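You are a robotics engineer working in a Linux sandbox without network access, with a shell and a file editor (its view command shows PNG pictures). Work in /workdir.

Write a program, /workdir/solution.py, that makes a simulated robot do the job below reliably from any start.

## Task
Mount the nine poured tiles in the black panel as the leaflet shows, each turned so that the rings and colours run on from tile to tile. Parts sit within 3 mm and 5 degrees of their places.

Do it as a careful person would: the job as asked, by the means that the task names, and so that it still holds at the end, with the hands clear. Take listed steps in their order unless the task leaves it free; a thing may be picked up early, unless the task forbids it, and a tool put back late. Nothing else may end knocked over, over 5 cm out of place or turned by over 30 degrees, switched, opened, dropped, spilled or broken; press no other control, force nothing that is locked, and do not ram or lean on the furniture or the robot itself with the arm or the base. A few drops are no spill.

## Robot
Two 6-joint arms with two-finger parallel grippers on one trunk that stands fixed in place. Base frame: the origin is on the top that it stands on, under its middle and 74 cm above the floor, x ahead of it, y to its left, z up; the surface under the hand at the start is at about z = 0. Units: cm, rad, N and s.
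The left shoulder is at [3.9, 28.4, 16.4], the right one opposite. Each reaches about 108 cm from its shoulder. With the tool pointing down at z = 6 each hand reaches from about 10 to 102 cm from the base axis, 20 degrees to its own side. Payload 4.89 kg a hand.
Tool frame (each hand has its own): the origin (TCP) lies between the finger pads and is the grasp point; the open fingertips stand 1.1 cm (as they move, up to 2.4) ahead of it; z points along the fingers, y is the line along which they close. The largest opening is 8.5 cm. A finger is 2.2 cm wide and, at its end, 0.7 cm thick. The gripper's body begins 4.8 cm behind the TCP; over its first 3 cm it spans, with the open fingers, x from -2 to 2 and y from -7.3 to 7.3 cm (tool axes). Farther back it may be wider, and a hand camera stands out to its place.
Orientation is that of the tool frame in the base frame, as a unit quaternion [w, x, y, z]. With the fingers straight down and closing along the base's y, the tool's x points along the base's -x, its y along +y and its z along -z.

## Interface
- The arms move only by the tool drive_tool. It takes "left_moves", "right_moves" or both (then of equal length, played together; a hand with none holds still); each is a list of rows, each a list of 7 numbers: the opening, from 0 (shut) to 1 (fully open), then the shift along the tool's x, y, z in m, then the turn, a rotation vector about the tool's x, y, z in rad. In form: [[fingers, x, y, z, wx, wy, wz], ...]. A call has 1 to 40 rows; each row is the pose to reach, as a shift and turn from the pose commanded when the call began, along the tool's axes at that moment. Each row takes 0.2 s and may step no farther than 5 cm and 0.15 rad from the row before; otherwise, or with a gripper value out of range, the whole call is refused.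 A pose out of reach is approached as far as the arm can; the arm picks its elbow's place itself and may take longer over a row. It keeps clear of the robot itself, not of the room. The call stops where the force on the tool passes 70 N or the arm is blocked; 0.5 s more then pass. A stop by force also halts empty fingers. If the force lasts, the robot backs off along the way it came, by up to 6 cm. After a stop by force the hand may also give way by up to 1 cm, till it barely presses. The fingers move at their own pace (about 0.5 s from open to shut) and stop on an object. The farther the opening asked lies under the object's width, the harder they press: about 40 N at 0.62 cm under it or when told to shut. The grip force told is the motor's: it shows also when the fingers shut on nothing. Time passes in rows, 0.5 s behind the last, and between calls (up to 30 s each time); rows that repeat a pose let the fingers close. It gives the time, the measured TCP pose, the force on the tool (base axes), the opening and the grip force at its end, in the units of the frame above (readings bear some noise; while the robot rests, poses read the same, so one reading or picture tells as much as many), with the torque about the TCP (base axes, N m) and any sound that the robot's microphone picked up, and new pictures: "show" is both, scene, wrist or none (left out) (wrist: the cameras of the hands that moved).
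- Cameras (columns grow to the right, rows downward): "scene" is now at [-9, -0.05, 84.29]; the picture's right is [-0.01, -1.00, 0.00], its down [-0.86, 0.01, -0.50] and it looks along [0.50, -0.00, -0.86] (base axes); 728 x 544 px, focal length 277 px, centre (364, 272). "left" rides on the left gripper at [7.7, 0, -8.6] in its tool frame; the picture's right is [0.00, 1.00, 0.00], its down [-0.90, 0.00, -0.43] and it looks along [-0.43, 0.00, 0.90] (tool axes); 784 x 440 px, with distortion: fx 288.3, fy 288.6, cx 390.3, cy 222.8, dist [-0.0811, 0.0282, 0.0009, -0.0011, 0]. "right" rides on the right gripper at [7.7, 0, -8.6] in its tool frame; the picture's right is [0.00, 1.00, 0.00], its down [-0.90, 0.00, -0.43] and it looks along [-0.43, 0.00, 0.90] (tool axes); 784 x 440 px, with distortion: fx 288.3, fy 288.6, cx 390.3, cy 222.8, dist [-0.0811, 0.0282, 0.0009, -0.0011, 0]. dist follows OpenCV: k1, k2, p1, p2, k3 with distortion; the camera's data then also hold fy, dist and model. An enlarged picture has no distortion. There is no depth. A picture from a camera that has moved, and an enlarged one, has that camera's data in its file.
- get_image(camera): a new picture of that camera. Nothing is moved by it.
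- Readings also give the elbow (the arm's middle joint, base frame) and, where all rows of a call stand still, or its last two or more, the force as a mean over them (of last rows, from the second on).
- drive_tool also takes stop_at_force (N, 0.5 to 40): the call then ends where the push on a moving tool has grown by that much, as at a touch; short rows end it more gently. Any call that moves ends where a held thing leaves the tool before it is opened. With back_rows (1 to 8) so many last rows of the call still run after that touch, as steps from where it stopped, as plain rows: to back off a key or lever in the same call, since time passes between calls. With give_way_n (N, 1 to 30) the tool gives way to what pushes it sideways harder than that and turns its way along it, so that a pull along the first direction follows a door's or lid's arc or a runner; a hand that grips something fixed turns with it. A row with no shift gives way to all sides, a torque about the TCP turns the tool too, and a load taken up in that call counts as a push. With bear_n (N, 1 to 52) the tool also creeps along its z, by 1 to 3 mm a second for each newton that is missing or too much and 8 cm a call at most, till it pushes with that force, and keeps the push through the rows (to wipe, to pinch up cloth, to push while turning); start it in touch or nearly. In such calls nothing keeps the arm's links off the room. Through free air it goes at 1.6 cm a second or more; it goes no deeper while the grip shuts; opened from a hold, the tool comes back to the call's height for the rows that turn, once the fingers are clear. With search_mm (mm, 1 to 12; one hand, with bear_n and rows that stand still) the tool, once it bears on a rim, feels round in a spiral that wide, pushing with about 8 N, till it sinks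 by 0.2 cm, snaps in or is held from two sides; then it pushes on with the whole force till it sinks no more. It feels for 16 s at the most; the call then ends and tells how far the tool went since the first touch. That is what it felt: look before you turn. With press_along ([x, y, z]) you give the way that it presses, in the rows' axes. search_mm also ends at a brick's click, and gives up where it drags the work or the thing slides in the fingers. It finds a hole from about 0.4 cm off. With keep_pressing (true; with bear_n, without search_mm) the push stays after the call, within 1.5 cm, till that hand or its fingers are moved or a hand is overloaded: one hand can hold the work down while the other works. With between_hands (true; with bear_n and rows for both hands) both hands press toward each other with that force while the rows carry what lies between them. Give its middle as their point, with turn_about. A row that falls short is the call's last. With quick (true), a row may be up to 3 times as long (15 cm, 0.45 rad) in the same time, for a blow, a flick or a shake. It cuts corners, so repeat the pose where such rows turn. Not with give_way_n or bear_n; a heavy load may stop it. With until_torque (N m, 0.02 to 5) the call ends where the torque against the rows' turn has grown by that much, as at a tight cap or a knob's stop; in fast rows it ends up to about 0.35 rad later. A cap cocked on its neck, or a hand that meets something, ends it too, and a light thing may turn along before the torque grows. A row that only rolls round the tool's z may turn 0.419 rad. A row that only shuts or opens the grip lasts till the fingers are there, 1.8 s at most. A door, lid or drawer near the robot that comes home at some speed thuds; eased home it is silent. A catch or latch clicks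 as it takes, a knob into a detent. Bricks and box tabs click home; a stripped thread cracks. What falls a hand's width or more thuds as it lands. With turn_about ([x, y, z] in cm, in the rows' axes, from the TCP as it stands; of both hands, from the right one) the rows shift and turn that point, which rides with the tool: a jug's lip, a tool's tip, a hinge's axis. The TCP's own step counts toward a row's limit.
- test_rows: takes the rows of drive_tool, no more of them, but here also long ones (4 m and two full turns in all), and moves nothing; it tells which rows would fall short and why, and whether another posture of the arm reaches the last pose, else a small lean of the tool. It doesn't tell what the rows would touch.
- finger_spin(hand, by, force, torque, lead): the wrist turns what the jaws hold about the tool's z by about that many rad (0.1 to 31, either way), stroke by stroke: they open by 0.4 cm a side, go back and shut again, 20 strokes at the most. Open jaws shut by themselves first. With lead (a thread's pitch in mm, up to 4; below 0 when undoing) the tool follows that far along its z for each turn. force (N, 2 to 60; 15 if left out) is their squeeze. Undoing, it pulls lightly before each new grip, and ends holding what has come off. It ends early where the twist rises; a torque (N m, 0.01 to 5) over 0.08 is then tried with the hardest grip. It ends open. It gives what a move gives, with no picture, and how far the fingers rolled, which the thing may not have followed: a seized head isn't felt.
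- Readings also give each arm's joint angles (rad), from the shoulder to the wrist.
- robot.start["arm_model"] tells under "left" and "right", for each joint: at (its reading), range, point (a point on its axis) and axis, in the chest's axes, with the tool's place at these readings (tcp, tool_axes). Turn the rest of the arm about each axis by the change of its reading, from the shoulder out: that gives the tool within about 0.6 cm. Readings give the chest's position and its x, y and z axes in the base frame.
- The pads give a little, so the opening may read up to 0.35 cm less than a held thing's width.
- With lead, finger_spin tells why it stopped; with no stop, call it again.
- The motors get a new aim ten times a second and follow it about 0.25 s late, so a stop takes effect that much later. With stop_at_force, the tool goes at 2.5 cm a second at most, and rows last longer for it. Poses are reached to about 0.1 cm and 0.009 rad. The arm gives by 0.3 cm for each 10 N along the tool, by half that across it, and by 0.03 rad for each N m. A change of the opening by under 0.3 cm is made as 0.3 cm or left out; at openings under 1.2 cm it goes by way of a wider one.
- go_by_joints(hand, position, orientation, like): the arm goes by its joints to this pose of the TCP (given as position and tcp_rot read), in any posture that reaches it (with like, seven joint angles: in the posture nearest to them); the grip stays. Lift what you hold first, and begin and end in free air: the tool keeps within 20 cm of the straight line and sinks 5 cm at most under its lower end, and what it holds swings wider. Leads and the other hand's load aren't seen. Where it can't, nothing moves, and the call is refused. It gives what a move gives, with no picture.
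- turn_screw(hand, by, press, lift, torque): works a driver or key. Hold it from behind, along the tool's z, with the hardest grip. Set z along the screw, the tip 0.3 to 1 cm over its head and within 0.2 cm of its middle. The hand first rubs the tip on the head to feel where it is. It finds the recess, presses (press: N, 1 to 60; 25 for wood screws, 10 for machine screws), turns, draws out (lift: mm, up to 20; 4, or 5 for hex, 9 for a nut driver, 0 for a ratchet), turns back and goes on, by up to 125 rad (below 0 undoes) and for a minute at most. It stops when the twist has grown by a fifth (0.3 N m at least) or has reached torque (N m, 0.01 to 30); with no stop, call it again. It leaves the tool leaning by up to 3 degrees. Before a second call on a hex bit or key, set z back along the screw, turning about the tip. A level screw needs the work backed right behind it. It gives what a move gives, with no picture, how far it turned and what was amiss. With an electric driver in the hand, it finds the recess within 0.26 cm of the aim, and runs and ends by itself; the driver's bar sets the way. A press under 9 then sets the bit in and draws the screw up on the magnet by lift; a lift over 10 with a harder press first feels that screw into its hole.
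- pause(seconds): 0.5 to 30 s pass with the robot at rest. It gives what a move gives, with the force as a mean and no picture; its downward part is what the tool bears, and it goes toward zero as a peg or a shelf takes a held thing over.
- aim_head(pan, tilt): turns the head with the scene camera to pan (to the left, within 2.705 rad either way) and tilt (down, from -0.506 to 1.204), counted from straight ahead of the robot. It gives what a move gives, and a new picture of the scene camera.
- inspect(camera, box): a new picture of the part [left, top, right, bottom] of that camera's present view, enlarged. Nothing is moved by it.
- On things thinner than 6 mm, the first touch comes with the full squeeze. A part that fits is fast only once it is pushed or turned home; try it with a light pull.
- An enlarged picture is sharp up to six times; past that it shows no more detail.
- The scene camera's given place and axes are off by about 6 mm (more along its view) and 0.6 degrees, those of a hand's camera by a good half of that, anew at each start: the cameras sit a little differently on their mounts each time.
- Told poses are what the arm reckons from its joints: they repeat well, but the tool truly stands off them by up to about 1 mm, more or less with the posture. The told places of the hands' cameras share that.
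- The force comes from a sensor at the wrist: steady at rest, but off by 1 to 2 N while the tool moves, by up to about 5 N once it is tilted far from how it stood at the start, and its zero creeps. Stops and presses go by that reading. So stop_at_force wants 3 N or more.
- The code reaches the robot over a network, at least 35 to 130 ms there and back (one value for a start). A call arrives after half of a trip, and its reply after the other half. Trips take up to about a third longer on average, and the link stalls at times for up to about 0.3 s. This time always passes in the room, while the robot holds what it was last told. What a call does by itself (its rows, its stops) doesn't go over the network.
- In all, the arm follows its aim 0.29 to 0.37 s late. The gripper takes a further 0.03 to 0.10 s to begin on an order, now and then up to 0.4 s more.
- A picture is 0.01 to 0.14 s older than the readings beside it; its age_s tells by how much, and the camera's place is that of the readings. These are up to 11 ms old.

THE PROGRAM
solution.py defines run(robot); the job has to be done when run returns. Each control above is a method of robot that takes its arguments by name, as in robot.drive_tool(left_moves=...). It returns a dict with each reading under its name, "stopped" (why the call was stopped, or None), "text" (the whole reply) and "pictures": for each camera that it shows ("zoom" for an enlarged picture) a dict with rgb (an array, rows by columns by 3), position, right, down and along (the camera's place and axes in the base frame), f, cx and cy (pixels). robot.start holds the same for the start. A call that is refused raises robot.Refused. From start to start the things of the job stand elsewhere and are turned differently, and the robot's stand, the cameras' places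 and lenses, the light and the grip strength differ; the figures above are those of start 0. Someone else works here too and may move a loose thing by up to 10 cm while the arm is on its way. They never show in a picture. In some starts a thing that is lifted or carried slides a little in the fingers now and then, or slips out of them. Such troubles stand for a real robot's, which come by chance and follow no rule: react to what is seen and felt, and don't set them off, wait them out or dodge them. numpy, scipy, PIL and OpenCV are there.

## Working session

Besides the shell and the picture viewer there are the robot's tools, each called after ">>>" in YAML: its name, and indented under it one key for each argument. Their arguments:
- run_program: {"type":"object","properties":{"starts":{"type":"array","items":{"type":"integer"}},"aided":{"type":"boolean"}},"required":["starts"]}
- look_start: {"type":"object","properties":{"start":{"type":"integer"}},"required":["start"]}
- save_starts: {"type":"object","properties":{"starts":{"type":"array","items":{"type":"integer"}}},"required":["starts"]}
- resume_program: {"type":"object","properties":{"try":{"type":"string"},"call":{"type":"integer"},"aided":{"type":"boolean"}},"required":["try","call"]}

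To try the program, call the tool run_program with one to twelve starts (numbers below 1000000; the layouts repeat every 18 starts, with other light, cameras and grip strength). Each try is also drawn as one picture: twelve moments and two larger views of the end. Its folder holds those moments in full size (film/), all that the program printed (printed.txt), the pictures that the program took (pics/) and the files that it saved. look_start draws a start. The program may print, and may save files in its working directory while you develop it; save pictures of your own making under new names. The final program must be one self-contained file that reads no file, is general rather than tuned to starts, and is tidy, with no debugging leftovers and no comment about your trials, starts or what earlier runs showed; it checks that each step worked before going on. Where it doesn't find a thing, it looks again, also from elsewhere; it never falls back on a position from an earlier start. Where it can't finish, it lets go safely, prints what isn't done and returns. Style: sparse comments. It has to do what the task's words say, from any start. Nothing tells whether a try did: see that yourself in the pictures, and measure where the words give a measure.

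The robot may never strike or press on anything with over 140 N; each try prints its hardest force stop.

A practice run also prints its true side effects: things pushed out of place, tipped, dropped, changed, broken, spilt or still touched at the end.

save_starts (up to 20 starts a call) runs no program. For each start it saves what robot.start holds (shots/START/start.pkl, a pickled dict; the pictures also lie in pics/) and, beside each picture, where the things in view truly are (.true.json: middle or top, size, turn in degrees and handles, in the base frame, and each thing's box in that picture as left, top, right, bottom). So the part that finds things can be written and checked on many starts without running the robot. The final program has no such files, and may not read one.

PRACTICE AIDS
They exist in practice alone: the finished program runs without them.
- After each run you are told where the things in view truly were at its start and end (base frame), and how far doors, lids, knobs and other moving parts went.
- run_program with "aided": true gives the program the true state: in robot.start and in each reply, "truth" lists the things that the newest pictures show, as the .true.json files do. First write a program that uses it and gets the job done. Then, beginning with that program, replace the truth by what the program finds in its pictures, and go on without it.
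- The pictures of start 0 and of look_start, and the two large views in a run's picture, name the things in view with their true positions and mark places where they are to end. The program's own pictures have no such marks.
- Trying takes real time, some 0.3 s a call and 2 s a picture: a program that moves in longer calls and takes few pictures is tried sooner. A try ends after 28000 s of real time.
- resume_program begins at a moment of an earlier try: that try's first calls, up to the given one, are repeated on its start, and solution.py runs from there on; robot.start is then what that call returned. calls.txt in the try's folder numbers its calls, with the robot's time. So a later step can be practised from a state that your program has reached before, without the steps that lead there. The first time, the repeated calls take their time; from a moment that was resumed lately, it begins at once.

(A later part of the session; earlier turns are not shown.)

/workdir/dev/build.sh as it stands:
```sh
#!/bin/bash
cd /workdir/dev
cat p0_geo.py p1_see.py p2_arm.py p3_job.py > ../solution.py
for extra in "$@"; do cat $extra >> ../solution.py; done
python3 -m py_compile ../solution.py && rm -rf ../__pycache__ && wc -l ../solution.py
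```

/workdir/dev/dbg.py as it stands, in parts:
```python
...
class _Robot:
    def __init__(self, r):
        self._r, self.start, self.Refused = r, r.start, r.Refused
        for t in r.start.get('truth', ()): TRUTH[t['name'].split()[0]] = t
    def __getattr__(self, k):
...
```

>>> run_program:
  starts: [2,5,12,6,7,9]
  aided: true

```text
start 2: the program crashed; ended at 213 s after 121 calls; force stops 0; side effects: none; picture: runs/014_start2/film.png
truly, at the start (base frame, cm): mounting panel middle [27.1, 4.0, 1.5], turned -90.0 degrees; blue poured tile middle [15.0, 27.3, 1.4], turned 143.0 degrees; purple poured tile middle [36.7, -25.0, 1.4], turned -155.0 degrees; pink poured tile middle [24.0, 28.6, 1.4], turned -66.0 degrees; teal poured tile middle [41.8, -12.6, 1.4], turned 159.0 degrees; white poured tile middle [5.7, -13.1, 0.8], turned -164.0 degrees; red poured tile middle [42.4, 22.8, 1.4], turned 179.0 degrees; green poured tile middle [21.7, -24.7, 1.4], turned 2.0 degrees; yellow poured tile middle [28.6, 21.0, 1.4], turned 93.0 degrees; orange poured tile middle [42.7, 2.3, 1.4], turned 30.0 degrees; leaflet middle [57.8, 4.0, 13.3], turned -90.0 degrees; tile work board middle [30.3, 4.0, 0.3], turned -90.0 degrees
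truly, at the end (base frame, cm): mounting panel middle [27.1, 4.0, 1.5], turned -90.0 degrees; blue poured tile middle [15.0, 27.3, 1.4], turned 143.0 degrees; purple poured tile middle [33.4, 4.0, 2.6], turned -90.0 degrees; pink poured tile middle [24.0, 28.6, 1.4], turned -66.0 degrees; teal poured tile middle [41.8, -12.6, 1.4], turned 159.0 degrees; white poured tile middle [27.0, 4.0, 2.6], turned -90.0 degrees; red poured tile middle [27.1, -2.5, 2.6], turned -90.0 degrees; green poured tile middle [21.7, -24.7, 1.4], turned 2.0 degrees; yellow poured tile middle [20.7, 4.0, 2.6], turned -89.0 degrees; orange poured tile middle [42.7, 2.3, 1.4], turned 30.0 degrees; tile work board middle [30.3, 4.0, 0.3], turned -90.0 degrees; leaflet middle [57.8, 4.0, 13.3], turned -90.0 degrees; teal mailer front wall middle [-5.3, -82.0, 0.2], turned to 0.0 degrees (shut 90.0, open 0.0); teal mailer left front ear middle [-5.2, -71.0, 0.2], turned to -0.0 degrees (shut 90.0, open 0.0)
truly, parts that move: teal mailer left lid wing turns from 90 (shut) to 0 (open) degrees: 0 at the start, 0 to 0 on the way, 0 at the end; teal mailer lid turns from 90 (shut) to 0 (open) degrees: -0 at the start, -0 to -0 on the way, -0 at the end; teal mailer front wall turns from 90 (shut) to 0 (open) degrees: 0 at the start, 0 to 0 on the way, 0 at the end; teal mailer left front ear turns from 90 (shut) to 0 (open) degrees: -0 at the start, -0 to -0 on the way, -0 at the end
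the fingers did not close on the sides of the red tile
Traceback (most recent call last):
  File "solution.py", line 1221, in run
    try: _run(_Robot(robot))
         ~~~~^^^^^^^^^^^^^^^
  File "solution.py", line 1145, in run
    job.mount(name)
    ~~~~~~~~~^^^^^^
  File "solution.py", line 1130, in mount
    self.pick(name)
    ~~~~~~~~~^^^^^^
  File "solution.py", line 1003, in pick
    grasp = self.approach(name)
  File "solution.py", line 993, in approach
    sharp = self.look_for(name, NEAR_VIEW, 11)
  File "solution.py", line 1194, in g
    r = f(self, *a, **k); hook(self, r, *a, **k); return r
                          ~~~~^^^^^^^^^^^^^^^^^^
  File "solution.py", line 1211, in <lambda>
    _after(Job, 'look_for', lambda s, r, n, *a: say('look', n, _err(s.loose[n], n) if n in s.loose else 'SEATED' if n in s.seated else 'NOT FOUND', {m: round(float(l), 2) for m, (T, l) in LAST['find_tiles'].items()}, 'agree %.2f' % next((g for T, g in TILEFITS[::-1] if T is s.loose.get(n)), 0)))
                                                               ~~~~^^^^^^^^^^^^^^^
  File "solution.py", line 1164, in _err
    U = _true(n)
  File "solution.py", line 1162, in _true
    return t and level(t['centre'][0], t['centre'][1], t['foot_top_z'][1] if not t.get('tilt',0) else t['centre'][2] + .75, np.radians(t['yaw']))
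                                                       ~^^^^^^^^^^^^^^
KeyError: 'foot_top_z'

start 5: the program ran to its end; ended at 472 s after 272 calls; force stops 0; side effects: none; picture: runs/014_start5/film.png
truly, at the start (base frame, cm): mounting panel middle [32.0, 9.0, 1.5], turned -90.0 degrees; blue poured tile middle [25.4, 32.4, 1.4], turned -3.0 degrees; purple poured tile middle [36.5, -22.3, 1.4], turned -25.0 degrees; pink poured tile middle [36.4, 36.8, 1.4], turned 69.0 degrees; teal poured tile middle [47.7, 13.1, 1.4], turned -86.0 degrees; white poured tile middle [19.0, -7.0, 1.4], turned 116.0 degrees; red poured tile middle [41.4, 28.2, 1.4], turned -163.0 degrees; green poured tile middle [21.7, -15.2, 1.4], turned -74.0 degrees; yellow poured tile middle [27.9, 24.6, 1.4], turned 34.0 degrees; orange poured tile middle [41.2, -10.9, 1.4], turned -137.0 degrees; leaflet middle [63.1, 7.9, 13.3], turned -89.0 degrees; tile work board middle [35.3, 9.0, 0.3], turned -90.0 degrees
truly, at the end (base frame, cm): mounting panel middle [32.0, 9.0, 1.5], turned -90.0 degrees; blue poured tile middle [38.5, 15.5, 2.6], turned -90.0 degrees; purple poured tile middle [38.5, 9.0, 2.6], turned -90.0 degrees; pink poured tile middle [38.5, 2.6, 2.6], turned -90.0 degrees; teal poured tile middle [32.0, 15.4, 2.6], turned -90.0 degrees; white poured tile middle [32.1, 9.0, 2.6], turned -90.0 degrees; red poured tile middle [32.1, 2.6, 2.6], turned -90.0 degrees; green poured tile middle [25.7, 15.4, 2.6], turned -90.0 degrees; yellow poured tile middle [25.7, 9.0, 2.6], turned -90.0 degrees; orange poured tile middle [25.7, 2.6, 2.6], turned -90.0 degrees
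truly, parts that move: teal mailer tuck flap turns from 90 (shut) to 0 (open) degrees: -0 at the start, -0 to -0 on the way, -0 at the end; teal mailer lid turns from 90 (shut) to 0 (open) degrees: -0 at the start, -0 to -0 on the way, -0 at the end; teal mailer left lid wing turns from 90 (shut) to 0 (open) degrees: 0 at the start, 0 to 0 on the way, 0 at the end; teal mailer right lid wing turns from 90 (shut) to 0 (open) degrees: 0 at the start, 0 to 0 on the way, 0 at the end; teal mailer left inner wall turns from 90 (shut) to 0 (open) degrees: 0 at the start, 0 to 0 on the way, 0 at the end; teal mailer right back ear turns from 90 (shut) to 0 (open) degrees: 0 at the start, 0 to 0 on the way, 0 at the end; teal mailer back wall turns from 90 (shut) to 0 (open) degrees: -0 at the start, -0 to -0 on the way, -0 at the end
the left arm did not arrive: stopped in row 15 (left hand): the held t
the left arm did not arrive: stopped in row 9 (left hand): the held th
the left arm did not arrive: stopped in row 5 (left hand): the held th
All nine tiles are mounted.

start 12: the program ran to its end; ended at 411 s after 263 calls; force stops 0; side effects: none; picture: runs/014_start12/film.png
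truly, at the start (base frame, cm): mounting panel middle [28.1, 8.7, 1.5], turned -92.0 degrees; purple poured tile middle [37.1, -21.7, 1.4], turned 168.0 degrees; pink poured tile middle [30.2, 37.0, 1.4], turned 164.0 degrees; teal poured tile middle [41.8, -10.1, 1.4], turned 61.0 degrees; white poured tile middle [11.0, -20.2, 1.1], turned 19.0 degrees; red poured tile middle [35.2, 28.9, 1.4], turned 174.0 degrees; green poured tile middle [20.6, -19.0, 1.4], turned 64.0 degrees; yellow poured tile middle [44.1, 15.3, 1.4], turned 35.0 degrees; orange poured tile middle [29.0, -8.3, 1.4], turned -90.0 degrees; leaflet middle [61.3, -0.1, 13.3], turned -92.0 degrees; tile work board middle [31.4, 8.6, 0.3], turned -92.0 degrees
truly, at the end (base frame, cm): mounting panel middle [28.1, 8.7, 1.5], turned -92.0 degrees; blue poured tile middle [34.7, 14.9, 2.6], turned -92.0 degrees; purple poured tile middle [34.5, 8.5, 2.6], turned -92.0 degrees; pink poured tile middle [34.3, 2.1, 2.6], turned -92.0 degrees; teal poured tile middle [28.3, 15.2, 2.6], turned -93.0 degrees; white poured tile middle [28.2, 8.8, 2.6], turned -92.0 degrees; red poured tile middle [27.9, 2.3, 2.6], turned -92.0 degrees; green poured tile middle [22.0, 15.3, 2.6], turned -92.0 degrees; yellow poured tile middle [21.7, 9.0, 2.6], turned -92.0 degrees; orange poured tile middle [21.4, 2.6, 2.6], turned -92.0 degrees
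truly, parts that move: teal mailer back wall turns from 90 (shut) to 0 (open) degrees: -0 at the start, -0 to -0 on the way, -0 at the end; teal mailer left inner wall turns from 90 (shut) to 0 (open) degrees: 0 at the start, 0 to 0 on the way, 0 at the end; teal mailer left wall top turns from 90 (shut) to 0 (open) degrees: 0 at the start, 0 to 0 on the way, 0 at the end; teal mailer left outer wall turns from 90 (shut) to 0 (open) degrees: -0 at the start, -0 to -0 on the way, -0 at the end; teal mailer tuck flap turns from 90 (shut) to 0 (open) degrees: -0 at the start, -0 to -0 on the way, -0 at the end; teal mailer lid turns from 90 (shut) to 0 (open) degrees: -0 at the start, -0 to -0 on the way, -0 at the end; teal mailer right back ear turns from 90 (shut) to 0 (open) degrees: 0 at the start, 0 to 0 on the way, 0 at the end; teal mailer left lid wing turns from 90 (shut) to 0 (open) degrees: 0 at the start, 0 to 0 on the way, 0 at the end
All nine tiles are mounted.

start 6: the program ran to its end; ended at 470 s after 263 calls; force stops 0; side effects: none; picture: runs/014_start6/film.png
truly, at the start (base frame, cm): mounting panel middle [30.2, -3.4, 1.5], turned -88.0 degrees; blue poured tile middle [23.2, 24.1, 1.4], turned 96.0 degrees; purple poured tile middle [42.5, -30.6, 1.4], turned 85.0 degrees; pink poured tile middle [33.3, 30.9, 1.4], turned -175.0 degrees; teal poured tile middle [45.7, -5.2, 1.4], turned -123.0 degrees; white poured tile middle [9.2, -12.7, 0.8], turned -55.0 degrees; red poured tile middle [44.7, 18.4, 1.4], turned -127.0 degrees; green poured tile middle [27.0, -37.9, 1.4], turned -24.0 degrees; yellow poured tile middle [31.1, 13.7, 1.4], turned 95.0 degrees; orange poured tile middle [32.3, -20.3, 1.4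], turned -86.0 degrees; leaflet middle [62.8, -1.0, 13.3], turned -90.0 degrees; tile work board middle [33.4, -3.2, 0.3], turned -88.0 degrees
truly, at the end (base frame, cm): mounting panel middle [30.2, -3.4, 1.5], turned -88.0 degrees; blue poured tile middle [36.3, 3.3, 2.6], turned -88.0 degrees; purple poured tile middle [36.6, -3.2, 2.6], turned -87.0 degrees; pink poured tile middle [36.8, -9.5, 2.6], turned -88.0 degrees; teal poured tile middle [30.0, 3.0, 2.6], turned -88.0 degrees; white poured tile middle [30.2, -3.4, 2.6], turned -88.0 degrees; red poured tile middle [30.5, -9.8, 2.6], turned -88.0 degrees; green poured tile middle [23.6, 2.8, 2.6], turned -88.0 degrees; yellow poured tile middle [23.9, -3.6, 2.6], turned -88.0 degrees; orange poured tile middle [24.0, -9.9, 2.6], turned -88.0 degrees
truly, parts that move: teal mailer tuck flap turns from 90 (shut) to 0 (open) degrees: -0 at the start, -0 to -0 on the way, -0 at the end; teal mailer left lid wing turns from 90 (shut) to 0 (open) degrees: 0 at the start, 0 to 0 on the way, 0 at the end; teal mailer lid turns from 90 (shut) to 0 (open) degrees: -0 at the start, -0 to -0 on the way, -0 at the end; teal mailer right lid wing turns from 90 (shut) to 0 (open) degrees: 0 at the start, 0 to 0 on the way, 0 at the end; teal mailer left back ear turns from 90 (shut) to 0 (open) degrees: 0 at the start, 0 to 0 on the way, 0 at the end; teal mailer back wall turns from 90 (shut) to 0 (open) degrees: -0 at the start, -0 to -0 on the way, -0 at the end; teal mailer right back ear turns from 90 (shut) to 0 (open) degrees: 0 at the start, 0 to 0 on the way, 0 at the end; teal mailer left inner wall turns from 90 (shut) to 0 (open) degrees: 0 at the start, 0 to 0 on the way, 0 at the end
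the right arm did not arrive: stopped in row 9 (right hand): the held 
All nine tiles are mounted.

start 7: the program ran to its end; ended at 434 s after 247 calls; force stops 0; side effects: none; picture: runs/014_start7/film.png
truly, at the start (base frame, cm): mounting panel middle [30.8, 1.6, 1.5], turned -92.0 degrees; blue poured tile middle [19.7, 28.6, 1.4], turned 166.0 degrees; purple poured tile middle [40.0, -29.3, 1.4], turned -143.0 degrees; pink poured tile middle [37.6, 32.6, 1.4], turned 43.0 degrees; teal poured tile middle [38.9, -14.0, 1.4], turned -87.0 degrees; white poured tile middle [14.5, -12.5, 1.1], turned 120.0 degrees; red poured tile middle [44.1, 17.9, 1.4], turned -89.0 degrees; green poured tile middle [20.3, -24.0, 1.4], turned 131.0 degrees; yellow poured tile middle [26.7, 17.6, 1.4], turned 7.0 degrees; orange poured tile middle [31.8, -15.4, 1.4], turned -90.0 degrees; leaflet middle [62.8, -1.0, 13.3], turned -90.0 degrees; tile work board middle [34.0, 1.5, 0.3], turned -92.0 degrees
truly, at the end (base frame, cm): mounting panel middle [30.8, 1.6, 1.5], turned -92.0 degrees; blue poured tile middle [37.4, 7.8, 2.6], turned -91.0 degrees; purple poured tile middle [37.2, 1.4, 2.6], turned -92.0 degrees; pink poured tile middle [37.0, -4.9, 2.6], turned -92.0 degrees; teal poured tile middle [31.0, 8.0, 2.6], turned -91.0 degrees; white poured tile middle [30.9, 1.6, 2.6], turned -91.0 degrees; red poured tile middle [30.7, -4.8, 2.6], turned -92.0 degrees; green poured tile middle [24.6, 8.1, 2.6], turned -92.0 degrees; yellow poured tile middle [24.4, 1.7, 2.6], turned -91.0 degrees; orange poured tile middle [24.3, -4.6, 2.6], turned -92.0 degrees
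truly, parts that move: teal mailer lid turns from 90 (shut) to 0 (open) degrees: -0 at the start, -0 to -0 on the way, -0 at the end; teal mailer left back ear turns from 90 (shut) to 0 (open) degrees: 0 at the start, 0 to 0 on the way, 0 at the end; teal mailer back wall turns from 90 (shut) to 0 (open) degrees: -0 at the start, -0 to -0 on the way, -0 at the end; teal mailer tuck flap turns from 90 (shut) to 0 (open) degrees: -0 at the start, -0 to -0 on the way, -0 at the end; teal mailer left outer wall turns from 90 (shut) to 0 (open) degrees: -0 at the start, -0 to -0 on the way, -0 at the end
All nine tiles are mounted.

start 9: the program ran to its end; ended at 388 s after 242 calls; force stops 0; side effects: none; picture: runs/014_start9/film.png
truly, at the start (base frame, cm): mounting panel middle [31.8, 4.7, 1.5], turned -90.0 degrees; blue poured tile middle [20.7, 31.2, 1.4], turned -14.0 degrees; purple poured tile middle [40.5, -22.3, 1.4], turned 63.0 degrees; pink poured tile middle [39.9, 30.4, 1.4], turned -34.0 degrees; teal poured tile middle [45.9, -13.9, 1.4], turned -71.0 degrees; white poured tile middle [16.3, 9.6, 1.1], turned 59.0 degrees; red poured tile middle [31.0, 19.5, 1.4], turned -96.0 degrees; green poured tile middle [27.7, -23.7, 1.4], turned 44.0 degrees; yellow poured tile middle [46.7, 12.8, 1.4], turned -96.0 degrees; orange poured tile middle [28.3, -11.0, 1.4], turned -132.0 degrees; leaflet middle [62.8, 4.0, 13.3], turned -90.0 degrees
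truly, at the end (base frame, cm): mounting panel middle [31.8, 4.7, 1.5], turned -90.0 degrees; blue poured tile middle [38.3, 11.1, 2.6], turned -90.0 degrees; purple poured tile middle [38.2, 4.7, 2.6], turned -91.0 degrees; pink poured tile middle [38.2, -1.8, 2.6], turned -91.0 degrees; teal poured tile middle [31.9, 11.1, 2.6], turned -90.0 degrees; white poured tile middle [31.9, 4.8, 2.6], turned -90.0 degrees; red poured tile middle [31.9, -1.7, 2.6], turned -90.0 degrees; green poured tile middle [25.5, 11.2, 2.6], turned -91.0 degrees; yellow poured tile middle [25.5, 4.7, 2.6], turned -90.0 degrees; orange poured tile middle [25.4, -1.7, 2.6], turned -91.0 degrees
truly, parts that move: teal mailer lid turns from 90 (shut) to 0 (open) degrees: -0 at the start, -0 to -0 on the way, -0 at the end; teal mailer right lid wing turns from 90 (shut) to 0 (open) degrees: 0 at the start, 0 to 0 on the way, 0 at the end; teal mailer back wall turns from 90 (shut) to 0 (open) degrees: -0 at the start, -0 to -0 on the way, -0 at the end; teal mailer right back ear turns from 90 (shut) to 0 (open) degrees: 0 at the start, 0 to 0 on the way, 0 at the end; teal mailer left back ear turns from 90 (shut) to 0 (open) degrees: 0 at the start, 0 to 0 on the way, 0 at the end; teal mailer left inner wall turns from 90 (shut) to 0 (open) degrees: 0 at the start, 0 to 0 on the way, 0 at the end; teal mailer tuck flap turns from 90 (shut) to 0 (open) degrees: -0 at the start, -0 to -0 on the way, -0 at the end; teal mailer left lid wing turns from 90 (shut) to 0 (open) degrees: 0 at the start, 0 to 0 on the way, 0 at the end
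All nine tiles are mounted.
```

```bash
cd /workdir; python3 - <<'E'
s=open('dev/dbg.py').read()
s=s.replace("TRUTH[t['name'].split()[0]] = t","TRUTH[t['name'].split()[0] if 'poured' in t['name'] or 'panel' in t['name'] else t['name']] = t")
open('dev/dbg.py','w').write(s)
E
dev/build.sh dbg.py; python3 dev/summ.py 014 | cut -c1-170
```

```text
1224 ../solution.py
== 014_start12
   [   93 #40]   guarded stopped in row 12 (left hand): the force on the tool changed by as much as was asked; the commanded pose now l z 4.56 F [0.6, -0.5, 1.1] w 5.0
   [  218 #120]   guarded stopped in row 11 (left hand): the force on the tool changed by as much as was asked; the commanded pose now l z 4.51 F [0.7, 0.0, 1.3] w 5.0
   [  359 #235] plan blue right open 6.4 room inf cost 1.43 roll 1.15 held [-0.1 -0.   1.6] lean [ 0.03 -0.2   0.  ] way 4
   [  411 #263] review 9 0.11/0.98 0.24/0.98 0.15/0.97 0.09/0.97 0.28/0.98 0.09/0.97 0.14/0.97 0.26/0.97 0.16/0.97 agree 1.00
   All nine tiles are mounted.
   shown 5 noway 30 {'surv': 0.93, 'miss': 0.05, 'held': 0.77, 'pan': 0.96, 'mis': 0.08, 'like': 0.83} [  411 #263] cpu 51
== 014_start2
   [   92 #41]   guarded stopped in row 11 (left hand): the force on the tool changed by as much as was asked; the commanded pose now l z 4.51 F [-0.1, -0.6, 0.4] w 5.0
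   the fingers did not close on the sides of the red tile
   shown 2 noway 0 {'surv': 0.89, 'miss': 0.035, 'held': 0.88, 'pan': 0.94, 'mis': 0.07, 'like': 0.91} [  213 #121] cpu 43
== 014_start5
   [   88 #34] STOP/SOUND drive_tool stopped in row 15 (left hand): the held thing left the tool; the commanded pose is now the measured one []
   the left arm did not arrive: stopped in row 15 (left hand): the held thing left the tool; the commanded pose is now the measured one
   [   90 #36] look centre err(-0.08 0.09 -0.26 yaw -0.3 tilt 10.1/8) {'centre': 0.98, 'orange': 0.96} agree 0.98
   [   90 #37] plan centre left open 6.4 room 0.24 cost 1.83 roll 2.72 held [0.   0.   1.59] lean [ 0.09  0.15 -0.01] way 3
   [  121 #48] STOP/SOUND drive_tool stopped in row 9 (left hand): the held thing left the tool; the commanded pose is now the measured one []
   the left arm did not arrive: stopped in row 9 (left hand): the held thing left the tool; the commanded pose is now the measured one
   [  123 #50] look centre err(-0.03 -0.24 -0.46 yaw -0.3 tilt 0.3/0) {'centre': 0.97, 'teal': 0.98} agree 0.98
   [  240 #122]   held [-0.09  0.02  1.82] [ 0.04  0.28 -0.27] score 0.94 err(-0.00 -0.12 -0.05 yaw -0.1 tilt 0.3/1) w 5.0
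   [  242 #125]   held [-0.13  0.07  1.93] [ 0.08  1.01 -0.17] score 0.81 err(-0.04 -0.08 -0.12 yaw -0.2 tilt 1.1/1) w 5.0
   [  247 #127]   guarded stopped in row 11 (left hand): the force on the tool changed by as much as was asked; the commanded pose now l z 5.42 F [0.4, -0.4, 0.6] w 5.0
   [  295 #161] STOP/SOUND drive_tool stopped in row 5 (left hand): the held thing left the tool; the commanded pose is now the measured one []
   the left arm did not arrive: stopped in row 5 (left hand): the held thing left the tool; the commanded pose is now the measured one
   [  297 #163] look orange err(0.14 -0.22 -0.55 yaw -0.2 tilt 0.3/0) {'orange': 0.97, 'green': 0.97} agree 1.00
   [  445 #255]   held [-0.05 -0.04  1.74] [ 0.03 -0.26  0.03] score 0.81 err(0.05 0.01 -0.11 yaw 0.1 tilt 0.5/0) w 5.0
   shown 16 noway 0 {'surv': 0.9, 'miss': 0.038, 'held': 0.79, 'pan': 0.97, 'mis': 0.11, 'like': 0.83} [  472 #272] cpu 78
== 014_start6
   [  201 #97]   held [-0.08 -0.04  1.79] [ 0.42 -1.69 -0.13] score 0.98 err(-0.09 -0.02 -0.06 yaw -0.2 tilt 1.8/2) w 5.02
   [  204 #100]   held [-0.1  -0.03  1.8 ] [ 0.49 -1.15 -0.19] score 0.96 err(-0.01 0.04 -0.15 yaw -0.2 tilt 0.8/1) w 5.02
   [  427 #233] STOP/SOUND drive_tool stopped in row 9 (right hand): the held thing left the tool; the commanded pose is now the measured one []
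   the right arm did not arrive: stopped in row 9 (right hand): the held thing left the tool; the commanded pose is now the measured one
   [  429 #235] look blue err(0.02 0.22 -0.30 yaw -0.6 tilt 14.1/19) {'blue': 0.97} agree 0.90
   [  433 #238] look blue err(-0.01 0.28 -0.06 yaw 0.1 tilt 17.7/19) {'blue': 0.96} agree 0.90
   [  470 #263] review 9 0.03/0.97 0.04/0.98 0.08/0.97 0.09/0.98 0.06/0.97 0.05/0.97 0.04/0.97 0.05/0.98 0.02/0.97 agree 0.80
   All nine tiles are mounted.
   shown 8 noway 0 {'surv': 0.93, 'miss': 0.051, 'held': 0.83, 'pan': 0.83, 'mis': 0.15, 'like': 0.89} [  470 #263] cpu 50
== 014_start7
   [   85 #35]   held [0.1  0.03 1.25] [1.62 2.67 0.31] score 0.90 err(-0.09 -0.14 0.04 yaw -0.1 tilt 3.0/3) w 5.0
   [   87 #38]   held [0.05 0.04 1.27] [2.22 2.68 0.13] score 0.85 err(-0.07 -0.09 0.01 yaw -0.3 tilt 0.3/0) w 5.0
   [  196 #100]   guarded stopped in row 11 (right hand): the force on the tool changed by as much as was asked; the commanded pose now  z 4.53 F [0.9, 0.0, -0.2] w 5.0
   [  231 #127] plan teal right open 5.7 room 0.30 cost 1.09 roll 1.22 held [ 0.   -0.    1.24] lean [ 0.    0.01 -0.  ] way 1
   [  434 #247] review 9 0.04/0.96 0.04/0.98 0.07/0.97 0.04/0.98 0.07/0.98 0.03/0.98 0.06/0.96 0.04/0.97 0.07/0.97 agree 0.81
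   All nine tiles are mounted.
   shown 6 noway 0 {'surv': 0.93, 'miss': 0.033, 'held': 0.79, 'pan': 0.87, 'mis': 0.08, 'like': 0.92} [  434 #247] cpu 50
== 014_start9
   [   89 #40]   guarded stopped in row 9 (left hand): the force on the tool changed by as much as was asked; the commanded pose now li z 4.82 F [-0.4, 0.2, 0.2] w 5.0
   [  208 #126]   guarded stopped in row 10 (left hand): the force on the tool changed by as much as was asked; the commanded pose now l z 4.89 F [-0.5, 0.4, 1.0] w 5.0
   [  388 #242] review 9 0.07/0.98 0.06/0.97 0.04/0.97 0.07/0.97 0.03/0.97 0.07/0.98 0.04/0.97 0.05/0.97 0.06/0.97 agree 0.92
   All nine tiles are mounted.
   shown 4 noway 0 {'surv': 0.92, 'miss': 0.062, 'held': 0.79, 'pan': 0.89, 'mis': 0.11, 'like': 0.83} [  388 #242] cpu 50
```

```bash
cd /workdir; grep -n -B4 -A3 "did not close" runs/014_start2/debug.txt | cut -c1-190; grep -n -B3 "#34\]\|#48\]" runs/014_start5/debug.txt | cut -c1-170 | head -12
```

```text
36-[  159 #86] plan red left open 6.4 room 2.65 cost 0.05 roll 0.14 held [0.   0.   1.24] lean [ 0.    0.01 -0.  ] way 3
37-[  162 #88] look red err(0.06 0.02 -0.03 yaw -0.2 tilt 0.4/0) {'red': 0.98} agree 0.90
38-[  162 #89] plan red left open 6.4 room 2.45 cost 0.00 roll 0.13 held [0.   0.   1.24] lean [ 0.    0.01 -0.  ] way 1
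39-[  171 #92]   guarded None z 3.36 F [0.1, -0.7, 0.3] w 6.41
40:the fingers did not close on the sides of the red tile
41-[  176 #96] plan red left open 6.4 room 2.45 cost 0.00 roll 0.13 held [0.   0.   1.24] lean [ 0.    0.01 -0.  ] way 1
42-[  177 #98] look red err(0.13 0.09 -0.09 yaw -0.6 tilt 0.4/0) {'red': 0.98} agree 0.98
43-[  177 #99] plan red left open 6.4 room 6.58 cost 0.02 roll -0.05 held [0.   0.   1.24] lean [ 0.   -0.01  0.  ] way 1
4-[   69 #26] look centre err(-0.03 -0.04 -0.05 yaw -0.5 tilt 0.5/0) {'centre': 0.96, 'green': 0.97} agree 0.92
5-[   69 #27] plan centre left open 6.4 room 2.60 cost 0.00 roll -0.08 held [ 0.   -0.    1.24] lean [-0.    0.01  0.  ] way 1
6-[   81 #30]   guarded None z 3.3 F [0.1, -0.5, -0.1] w 6.44
7:[   88 #34] STOP/SOUND drive_tool stopped in row 15 (left hand): the held thing left the tool; the commanded pose is now the measured one []
--
11-[  100 #39] look centre err(-0.11 0.09 -0.09 yaw -0.2 tilt 8.4/8) {'centre': 0.95} agree 1.00
12-[  100 #40] plan centre left open 6.4 room 0.38 cost 0.56 roll 2.73 held [0.   0.   1.39] lean [ 0.04  0.14 -0.  ] way 1
13-[  110 #43]   guarded None z 5.02 F [0.3, -0.9, 0.5] w 6.44
14:[  121 #48] STOP/SOUND drive_tool stopped in row 9 (left hand): the held thing left the tool; the commanded pose is now the measured one []
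```

>>> run_program:
  starts: [2,10,11,13,14,16,17]
  aided: true

```text
start 2: the program ran to its end; ended at 390 s after 244 calls; force stops 0; side effects: none; picture: runs/015_start2/film.png
truly, at the start (base frame, cm): mounting panel middle [27.1, 4.0, 1.5], turned -90.0 degrees; blue poured tile middle [15.0, 27.3, 1.4], turned 143.0 degrees; purple poured tile middle [36.7, -25.0, 1.4], turned -155.0 degrees; pink poured tile middle [24.0, 28.6, 1.4], turned -66.0 degrees; teal poured tile middle [41.8, -12.6, 1.4], turned 159.0 degrees; white poured tile middle [5.7, -13.1, 0.8], turned -164.0 degrees; red poured tile middle [42.4, 22.8, 1.4], turned 179.0 degrees; green poured tile middle [21.7, -24.7, 1.4], turned 2.0 degrees; yellow poured tile middle [28.6, 21.0, 1.4], turned 93.0 degrees; orange poured tile middle [42.7, 2.3, 1.4], turned 30.0 degrees; leaflet middle [57.8, 4.0, 13.3], turned -90.0 degrees; tile work board middle [30.3, 4.0, 0.3], turned -90.0 degrees
truly, at the end (base frame, cm): mounting panel middle [27.1, 4.0, 1.5], turned -90.0 degrees; blue poured tile middle [33.5, 10.4, 2.6], turned -90.0 degrees; purple poured tile middle [33.5, 4.0, 2.6], turned -90.0 degrees; pink poured tile middle [33.4, -2.4, 2.6], turned -90.0 degrees; teal poured tile middle [27.2, 10.3, 2.6], turned -90.0 degrees; white poured tile middle [27.1, 3.9, 2.6], turned -90.0 degrees; red poured tile middle [27.1, -2.4, 2.6], turned -90.0 degrees; green poured tile middle [20.7, 10.4, 2.6], turned -90.0 degrees; yellow poured tile middle [20.7, 4.0, 2.6], turned -90.0 degrees; orange poured tile middle [20.7, -2.4, 2.6], turned -91.0 degrees; teal mailer front wall middle [-5.3, -82.0, 0.2], turned to 0.0 degrees (shut 90.0, open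 0.0); teal mailer left front ear middle [-5.2, -71.0, 0.2], turned to -0.0 degrees (shut 90.0, open 0.0)
truly, parts that move: teal mailer left lid wing turns from 90 (shut) to 0 (open) degrees: 0 at the start, 0 to 0 on the way, 0 at the end; teal mailer lid turns from 90 (shut) to 0 (open) degrees: -0 at the start, -0 to -0 on the way, -0 at the end; teal mailer front wall turns from 90 (shut) to 0 (open) degrees: 0 at the start, 0 to 0 on the way, 0 at the end; teal mailer left front ear turns from 90 (shut) to 0 (open) degrees: -0 at the start, -0 to -0 on the way, -0 at the end; teal mailer left inner wall turns from 90 (shut) to 0 (open) degrees: 0 at the start, 0 to 0 on the way, 0 at the end; teal mailer tuck flap turns from 90 (shut) to 0 (open) degrees: -0 at the start, -0 to -0 on the way, -0 at the end; teal mailer back wall turns from 90 (shut) to 0 (open) degrees: -0 at the start, -0 to -0 on the way, -0 at the end; teal mailer left back ear turns from 90 (shut) to 0 (open) degrees: 0 at the start, 0 to 0 on the way, 0 at the end
the right arm did not arrive: stopped in row 6 (right hand): the held 
All nine tiles are mounted.

start 10: the program ran to its end; ended at 384 s after 239 calls; force stops 0; side effects: none; picture: runs/015_start10/film.png
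truly, at the start (base frame, cm): mounting panel middle [27.1, 9.0, 1.5], turned -90.0 degrees; blue poured tile middle [17.5, 27.9, 1.4], turned 169.0 degrees; purple poured tile middle [23.9, -22.5, 1.4], turned 5.0 degrees; pink poured tile middle [33.2, 35.6, 1.4], turned 151.0 degrees; teal poured tile middle [40.3, -8.0, 1.4], turned 57.0 degrees; white poured tile middle [11.9, -0.4, 1.1], turned -9.0 degrees; red poured tile middle [41.7, 11.4, 1.4], turned 2.0 degrees; green poured tile middle [14.8, -10.5, 1.4], turned -88.0 degrees; yellow poured tile middle [37.2, 25.9, 1.4], turned 10.0 degrees; orange poured tile middle [30.5, -7.3, 1.4], turned -76.0 degrees; leaflet middle [57.8, 9.0, 13.3], turned -90.0 degrees
truly, at the end (base frame, cm): mounting panel middle [27.1, 9.0, 1.5], turned -90.0 degrees; blue poured tile middle [33.5, 15.4, 2.6], turned -90.0 degrees; purple poured tile middle [33.5, 9.0, 2.6], turned -90.0 degrees; pink poured tile middle [33.5, 2.6, 2.6], turned -90.0 degrees; teal poured tile middle [27.1, 15.4, 2.6], turned -90.0 degrees; white poured tile middle [27.1, 9.0, 2.6], turned -90.0 degrees; red poured tile middle [27.1, 2.6, 2.6], turned -90.0 degrees; green poured tile middle [20.7, 15.4, 2.6], turned -90.0 degrees; yellow poured tile middle [20.8, 9.0, 2.6], turned -90.0 degrees; orange poured tile middle [20.7, 2.6, 2.6], turned -90.0 degrees; teal mailer front wall middle [-5.3, -77.0, 0.2], turned to 0.0 degrees (shut 90.0, open 0.0)
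truly, parts that move: teal mailer lid turns from 90 (shut) to 0 (open) degrees: -0 at the start, -0 to -0 on the way, -0 at the end; teal mailer left lid wing turns from 90 (shut) to 0 (open) degrees: 0 at the start, 0 to 0 on the way, 0 at the end; teal mailer front wall turns from 90 (shut) to 0 (open) degrees: 0 at the start, 0 to 0 on the way, 0 at the end; teal mailer left inner wall turns from 90 (shut) to 0 (open) degrees: 0 at the start, 0 to 0 on the way, 0 at the end; teal mailer left wall top turns from 90 (shut) to 0 (open) degrees: 0 at the start, 0 to 0 on the way, 0 at the end; teal mailer tuck flap turns from 90 (shut) to 0 (open) degrees: -0 at the start, -0 to -0 on the way, -0 at the end; teal mailer back wall turns from 90 (shut) to 0 (open) degrees: -0 at the start, -0 to -0 on the way, -0 at the end
All nine tiles are mounted.

start 11: the program crashed; ended at 997 s after 520 calls; force stops 0; side effects: none; picture: runs/015_start11/film.png
truly, at the start (base frame, cm): mounting panel middle [27.1, 4.0, 1.5], turned -90.0 degrees; blue poured tile middle [6.4, 12.5, 0.8], turned 70.0 degrees; purple poured tile middle [32.7, -27.1, 1.4], turned 99.0 degrees; pink poured tile middle [33.0, 28.8, 1.4], turned -32.0 degrees; teal poured tile middle [42.7, -15.3, 1.4], turned -60.0 degrees; white poured tile middle [9.4, -4.9, 0.8], turned -9.0 degrees; red poured tile middle [37.6, 21.0, 1.4], turned -87.0 degrees; green poured tile middle [15.0, -22.1, 1.4], turned 74.0 degrees; yellow poured tile middle [28.6, 21.0, 1.4], turned 93.0 degrees; orange poured tile middle [42.7, -6.5, 1.4], turned -132.0 degrees; leaflet middle [57.8, 4.0, 13.3], turned -90.0 degrees
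truly, at the end (base frame, cm): mounting panel middle [27.1, 4.0, 1.5], turned -90.0 degrees; blue poured tile middle [33.4, 10.4, 2.6], turned -90.0 degrees; purple poured tile middle [33.5, 3.9, 2.6], turned -90.0 degrees; pink poured tile middle [33.0, 28.8, 1.4], turned -32.0 degrees; teal poured tile middle [27.1, 10.4, 2.6], turned -90.0 degrees; white poured tile middle [27.1, 4.0, 2.6], turned -90.0 degrees; red poured tile middle [27.1, -2.4, 2.6], turned -90.0 degrees; green poured tile middle [20.8, 10.3, 2.6], turned -90.0 degrees; yellow poured tile middle [20.7, 4.0, 2.6], turned -90.0 degrees; orange poured tile middle [20.7, -2.4, 2.6], turned -90.0 degrees; teal mailer front wall middle [-5.3, -82.0, 0.2], turned to 0.0 degrees (shut 90.0, open 0.0); teal mailer left front ear middle [-5.2, -71.0, 0.2], turned to -0.0 degrees (shut 90.0, open 0.0)
truly, parts that move: teal mailer tuck flap turns from 90 (shut) to 0 (open) degrees: -0 at the start, -0 to -0 on the way, -0 at the end; teal mailer lid turns from 90 (shut) to 0 (open) degrees: -0 at the start, -0 to -0 on the way, -0 at the end; teal mailer left lid wing turns from 90 (shut) to 0 (open) degrees: 0 at the start, 0 to 0 on the way, 0 at the end; teal mailer right lid wing turns from 90 (shut) to 0 (open) degrees: 0 at the start, 0 to 0 on the way, 0 at the end; teal mailer front wall turns from 90 (shut) to 0 (open) degrees: 0 at the start, 0 to 0 on the way, 0 at the end; teal mailer left front ear turns from 90 (shut) to 0 (open) degrees: -0 at the start, -0 to -0 on the way, -0 at the end; teal mailer left inner wall turns from 90 (shut) to 0 (open) degrees: 0 at the start, 0 to 0 on the way, 0 at the end
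the centre tile does not show in the hand
the centre tile does not show in the hand
the centre tile does not show in the hand
the centre tile does not show in the hand
the fingers did not close on the sides of the centre tile
the centre tile is not where it was
the centre tile is in its place already
the pink tile is not where it was
the pink tile is not where it was
the pink tile is not where it was
the pink tile is not where it was
the pink tile is not where it was
the pink tile is not where it was
the pink tile is not where it was
the pink tile is not where it was
the pink tile is not where it was
the pink tile is not where it was
the pink tile is not where it was
the pink tile is not where it was
the pink tile is not where it was
Traceback (most recent call last):
  File "solution.py", line 1221, in run
    try: _run(_Robot(robot))
         ~~~~^^^^^^^^^^^^^^^
  File "solution.py", line 1145, in run
    job.mount(name)
    ~~~~~~~~~^^^^^^
  File "solution.py", line 1123, in mount
    self.search(name)
    ~~~~~~~~~~~^^^^^^
  File "solution.py", line 889, in search
    self.survey()
    ~~~~~~~~~~~^^
  File "solution.py", line 1194, in g
    r = f(self, *a, **k); hook(self, r, *a, **k); return r
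  File "solution.py", line 783, in survey
    self.use(None)
    ~~~~~~~~^^^^^^
  File "solution.py", line 916, in use
    other.park()
    ~~~~~~~~~~^^
  File "solution.py", line 717, in park
    self.go([above] + self.sweep(above, self.swung(0)) + self.arc()[1:], step=4.6)
    ~~~~~~~^^^^^^^^^^^^^^^^^^^^^^^^^^^^^^^^^^^^^^^^^^^^^^^^^^^^^^^^^^^^^^^^^^^^^^^
  File "solution.py", line 694, in go
    stopped = self.move(poses, step)
  File "solution.py", line 686, in move
    self.reading = self.robot.drive_tool(**{self.name + "_moves": rows + rows[-1:]}, show="none", **options)
                   ~~~~~~~~~~~~~~~~~~~~~^^^^^^^^^^^^^^^^^^^^^^^^^^^^^^^^^^^^^^^^^^^^^^^^^^^^^^^^^^^^^^^^^^^^
  File "solution.py", line 1178, in call
    if CLOCK[1] > 520: raise RuntimeError('too many calls')
                       ^^^^^^^^^^^^^^^^^^^^^^^^^^^^^^^^^^^^
RuntimeError: too many calls

start 13: the program ran to its end; ended at 399 s after 237 calls; force stops 0; side effects: none; picture: runs/015_start13/film.png
truly, at the start (base frame, cm): mounting panel middle [30.5, 9.0, 1.5], turned -88.0 degrees; blue poured tile middle [23.1, 37.9, 1.4], turned -168.0 degrees; purple poured tile middle [36.3, -17.0, 1.4], turned 135.0 degrees; pink poured tile middle [31.5, 42.0, 1.4], turned 65.0 degrees; teal poured tile middle [47.4, -10.6, 1.4], turned 18.0 degrees; white poured tile middle [11.1, -6.5, 0.8], turned 165.0 degrees; red poured tile middle [44.9, 21.8, 1.4], turned -72.0 degrees; green poured tile middle [18.3, -15.9, 1.4], turned -65.0 degrees; yellow poured tile middle [35.9, 26.5, 1.4], turned 178.0 degrees; orange poured tile middle [32.6, -8.0, 1.4], turned -86.0 degrees; leaflet middle [62.8, 9.0, 13.3], turned -90.0 degrees; tile work board middle [33.7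, 9.1, 0.3], turned -88.0 degrees
truly, at the end (base frame, cm): mounting panel middle [30.5, 9.0, 1.5], turned -88.0 degrees; blue poured tile middle [36.6, 15.6, 2.6], turned -88.0 degrees; purple poured tile middle [36.9, 9.2, 2.6], turned -88.0 degrees; pink poured tile middle [37.1, 2.9, 2.6], turned -88.0 degrees; teal poured tile middle [30.2, 15.3, 2.6], turned -89.0 degrees; white poured tile middle [30.5, 9.0, 2.6], turned -88.0 degrees; red poured tile middle [30.7, 2.5, 2.6], turned -87.0 degrees; green poured tile middle [23.8, 15.1, 2.6], turned -88.0 degrees; yellow poured tile middle [24.0, 8.8, 2.6], turned -88.0 degrees; orange poured tile middle [24.3, 2.4, 2.6], turned -89.0 degrees
truly, parts that move: teal mailer back wall turns from 90 (shut) to 0 (open) degrees: -0 at the start, -0 to -0 on the way, -0 at the end; teal mailer left inner wall turns from 90 (shut) to 0 (open) degrees: 0 at the start, 0 to 0 on the way, 0 at the end; teal mailer tuck flap turns from 90 (shut) to 0 (open) degrees: -0 at the start, -0 to -0 on the way, -0 at the end; teal mailer lid turns from 90 (shut) to 0 (open) degrees: -0 at the start, -0 to -0 on the way, -0 at the end; teal mailer right back ear turns from 90 (shut) to 0 (open) degrees: 0 at the start, 0 to 0 on the way, 0 at the end; teal mailer left lid wing turns from 90 (shut) to 0 (open) degrees: 0 at the start, 0 to 0 on the way, 0 at the end
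the red tile is not where it was
the left arm did not arrive: stopped in row 2 (left hand): the held th
the orange tile is in its place already
All nine tiles are mounted.

start 14: the program ran to its end; ended at 439 s after 271 calls; force stops 0; side effects: none; picture: runs/015_start14/film.png
truly, at the start (base frame, cm): mounting panel middle [30.2, 2.9, 1.5], turned -11.0 degrees; blue poured tile middle [17.8, 25.0, 1.3], turned 24.0 degrees; purple poured tile middle [34.3, -25.8, 1.4], turned 101.0 degrees; pink poured tile middle [37.9, 27.1, 1.4], turned 114.0 degrees; teal poured tile middle [46.9, -15.9, 1.4], turned -22.0 degrees; white poured tile middle [24.4, -14.5, 1.4], turned -4.0 degrees; red poured tile middle [47.2, 9.4, 1.4], turned 154.0 degrees; green poured tile middle [19.6, -23.6, 1.4], turned -98.0 degrees; yellow poured tile middle [33.2, 19.5, 1.4], turned 93.0 degrees; orange poured tile middle [33.4, -14.5, 1.4], turned -88.0 degrees; leaflet middle [62.8, -1.0, 13.3], turned -90.0 degrees; tile work board middle [35.0, 2.5, 0.3], turned -90.0 degrees
truly, at the end (base frame, cm): mounting panel middle [30.2, 2.9, 1.5], turned -11.0 degrees; blue poured tile middle [37.7, 8.0, 2.6], turned -101.0 degrees; purple poured tile middle [36.5, 1.7, 2.6], turned -100.0 degrees; pink poured tile middle [35.3, -4.6, 2.6], turned -101.0 degrees; teal poured tile middle [31.5, 9.2, 2.6], turned -100.0 degrees; white poured tile middle [30.2, 2.9, 2.6], turned -101.0 degrees; red poured tile middle [29.0, -3.4, 2.6], turned -100.0 degrees; green poured tile middle [25.2, 10.4, 2.6], turned -100.0 degrees; yellow poured tile middle [23.9, 4.1, 2.6], turned -100.0 degrees; orange poured tile middle [22.8, -2.3, 2.6], turned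 -100.0 degrees
truly, parts that move: teal mailer tuck flap turns from 90 (shut) to 0 (open) degrees: -0 at the start, -0 to -0 on the way, -0 at the end; teal mailer left lid wing turns from 90 (shut) to 0 (open) degrees: 0 at the start, 0 to 0 on the way, 0 at the end; teal mailer lid turns from 90 (shut) to 0 (open) degrees: -0 at the start, -0 to -0 on the way, -0 at the end; teal mailer left back ear turns from 90 (shut) to 0 (open) degrees: 0 at the start, 0 to 0 on the way, 0 at the end; teal mailer right lid wing turns from 90 (shut) to 0 (open) degrees: 0 at the start, 0 to 0 on the way, 0 at the end; teal mailer back wall turns from 90 (shut) to 0 (open) degrees: -0 at the start, -0 to -0 on the way, -0 at the end; teal mailer right back ear turns from 90 (shut) to 0 (open) degrees: 0 at the start, 0 to 0 on the way, 0 at the end
the left arm did not arrive: stopped in row 7 (left hand): the held th
the left arm did not arrive: stopped in row 20 (left hand): the held t
the left arm did not arrive: stopped in row 4 (left hand): the held th
All nine tiles are mounted.

start 16: the program ran to its end; ended at 397 s after 236 calls; force stops 0; side effects: none; picture: runs/015_start16/film.png
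truly, at the start (base frame, cm): mounting panel middle [32.0, 9.0, 1.5], turned -90.0 degrees; blue poured tile middle [23.8, 33.8, 1.4], turned 91.0 degrees; purple poured tile middle [28.4, -22.2, 1.4], turned 71.0 degrees; pink poured tile middle [40.7, 40.4, 1.4], turned -154.0 degrees; teal poured tile middle [35.7, -6.3, 1.4], turned 69.0 degrees; white poured tile middle [10.7, 2.9, 0.8], turned 63.0 degrees; red poured tile middle [47.0, 28.4, 1.4], turned 31.0 degrees; green poured tile middle [20.2, -21.0, 1.4], turned 47.0 degrees; yellow poured tile middle [39.2, 23.6, 1.4], turned 95.0 degrees; orange poured tile middle [48.1, 12.5, 1.4], turned 173.0 degrees; leaflet middle [62.8, 9.0, 13.3], turned -90.0 degrees; tile work board middle [35.3, 9.0, 0.3], turned -90.0 degrees
truly, at the end (base frame, cm): mounting panel middle [32.1, 9.0, 1.5], turned -90.0 degrees; blue poured tile middle [38.5, 15.4, 2.6], turned -90.0 degrees; purple poured tile middle [38.5, 9.0, 2.6], turned -90.0 degrees; pink poured tile middle [38.5, 2.6, 2.6], turned -90.0 degrees; teal poured tile middle [32.1, 15.4, 2.6], turned -91.0 degrees; white poured tile middle [32.1, 9.0, 2.6], turned -90.0 degrees; red poured tile middle [32.0, 2.6, 2.6], turned -90.0 degrees; green poured tile middle [25.6, 15.4, 2.6], turned -90.0 degrees; yellow poured tile middle [25.7, 9.0, 2.6], turned -90.0 degrees; orange poured tile middle [25.6, 2.6, 2.6], turned -90.0 degrees
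truly, parts that move: teal mailer lid turns from 90 (shut) to 0 (open) degrees: -0 at the start, -0 to -0 on the way, -0 at the end; teal mailer back wall turns from 90 (shut) to 0 (open) degrees: -0 at the start, -0 to -0 on the way, -0 at the end; teal mailer left inner wall turns from 90 (shut) to 0 (open) degrees: 0 at the start, 0 to 0 on the way, 0 at the end; teal mailer left wall top turns from 90 (shut) to 0 (open) degrees: 0 at the start, 0 to 0 on the way, 0 at the end; teal mailer left lid wing turns from 90 (shut) to 0 (open) degrees: 0 at the start, 0 to 0 on the way, 0 at the end; teal mailer tuck flap turns from 90 (shut) to 0 (open) degrees: -0 at the start, -0 to -0 on the way, -0 at the end; teal mailer right back ear turns from 90 (shut) to 0 (open) degrees: 0 at the start, 0 to 0 on the way, 0 at the end
All nine tiles are mounted.

start 17: the program ran to its end; ended at 456 s after 265 calls; force stops 0; side effects: none; picture: runs/015_start17/film.png
truly, at the start (base frame, cm): mounting panel middle [27.1, 4.0, 1.5], turned -90.0 degrees; blue poured tile middle [11.1, 23.5, 1.1], turned 66.0 degrees; purple poured tile middle [28.1, -22.2, 1.4], turned -89.0 degrees; pink poured tile middle [37.0, 34.4, 1.4], turned -76.0 degrees; teal poured tile middle [36.6, -17.4, 1.4], turned 5.0 degrees; white poured tile middle [17.5, -28.4, 1.4], turned -7.0 degrees; red poured tile middle [42.3, 25.9, 1.4], turned -16.0 degrees; green poured tile middle [17.8, -11.4, 1.4], turned -164.0 degrees; yellow poured tile middle [26.0, 24.2, 1.4], turned -30.0 degrees; orange poured tile middle [42.6, 4.0, 1.4], turned 86.0 degrees; leaflet middle [58.1, 3.2, 13.3], turned -90.0 degrees; tile work board middle [30.3, 4.0, 0.3], turned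 -90.0 degrees
truly, at the end (base frame, cm): mounting panel middle [27.1, 4.0, 1.5], turned -90.0 degrees; blue poured tile middle [33.4, 10.4, 2.6], turned -91.0 degrees; purple poured tile middle [33.4, 4.0, 2.6], turned -90.0 degrees; pink poured tile middle [33.5, -2.4, 2.6], turned -90.0 degrees; teal poured tile middle [27.1, 10.4, 2.6], turned -90.0 degrees; white poured tile middle [27.2, 4.0, 2.6], turned -90.0 degrees; red poured tile middle [27.1, -2.4, 2.6], turned -91.0 degrees; green poured tile middle [20.7, 10.4, 2.6], turned -90.0 degrees; yellow poured tile middle [20.7, 4.0, 2.6], turned -90.0 degrees; orange poured tile middle [20.6, -2.4, 2.6], turned -90.0 degrees; teal mailer front wall middle [-5.3, -82.0, 0.2], turned to 0.0 degrees (shut 90.0, open 0.0); teal mailer left front ear middle [-5.2, -71.0, 0.2], turned to -0.0 degrees (shut 90.0, open 0.0)
truly, parts that move: teal mailer lid turns from 90 (shut) to 0 (open) degrees: -0 at the start, -0 to -0 on the way, -0 at the end; teal mailer right lid wing turns from 90 (shut) to 0 (open) degrees: 0 at the start, 0 to 0 on the way, 0 at the end; teal mailer front wall turns from 90 (shut) to 0 (open) degrees: 0 at the start, 0 to 0 on the way, 0 at the end; teal mailer left front ear turns from 90 (shut) to 0 (open) degrees: -0 at the start, -0 to -0 on the way, -0 at the end; teal mailer left inner wall turns from 90 (shut) to 0 (open) degrees: 0 at the start, 0 to 0 on the way, 0 at the end; teal mailer left wall top turns from 90 (shut) to 0 (open) degrees: 0 at the start, 0 to 0 on the way, 0 at the end; teal mailer left back ear turns from 90 (shut) to 0 (open) degrees: 0 at the start, 0 to 0 on the way, 0 at the end; teal mailer left outer wall turns from 90 (shut) to 0 (open) degrees: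 -0 at the start, -0 to -0 on the way, -0 at the end
the fingers did not close on the sides of the purple tile
All nine tiles are mounted.
```

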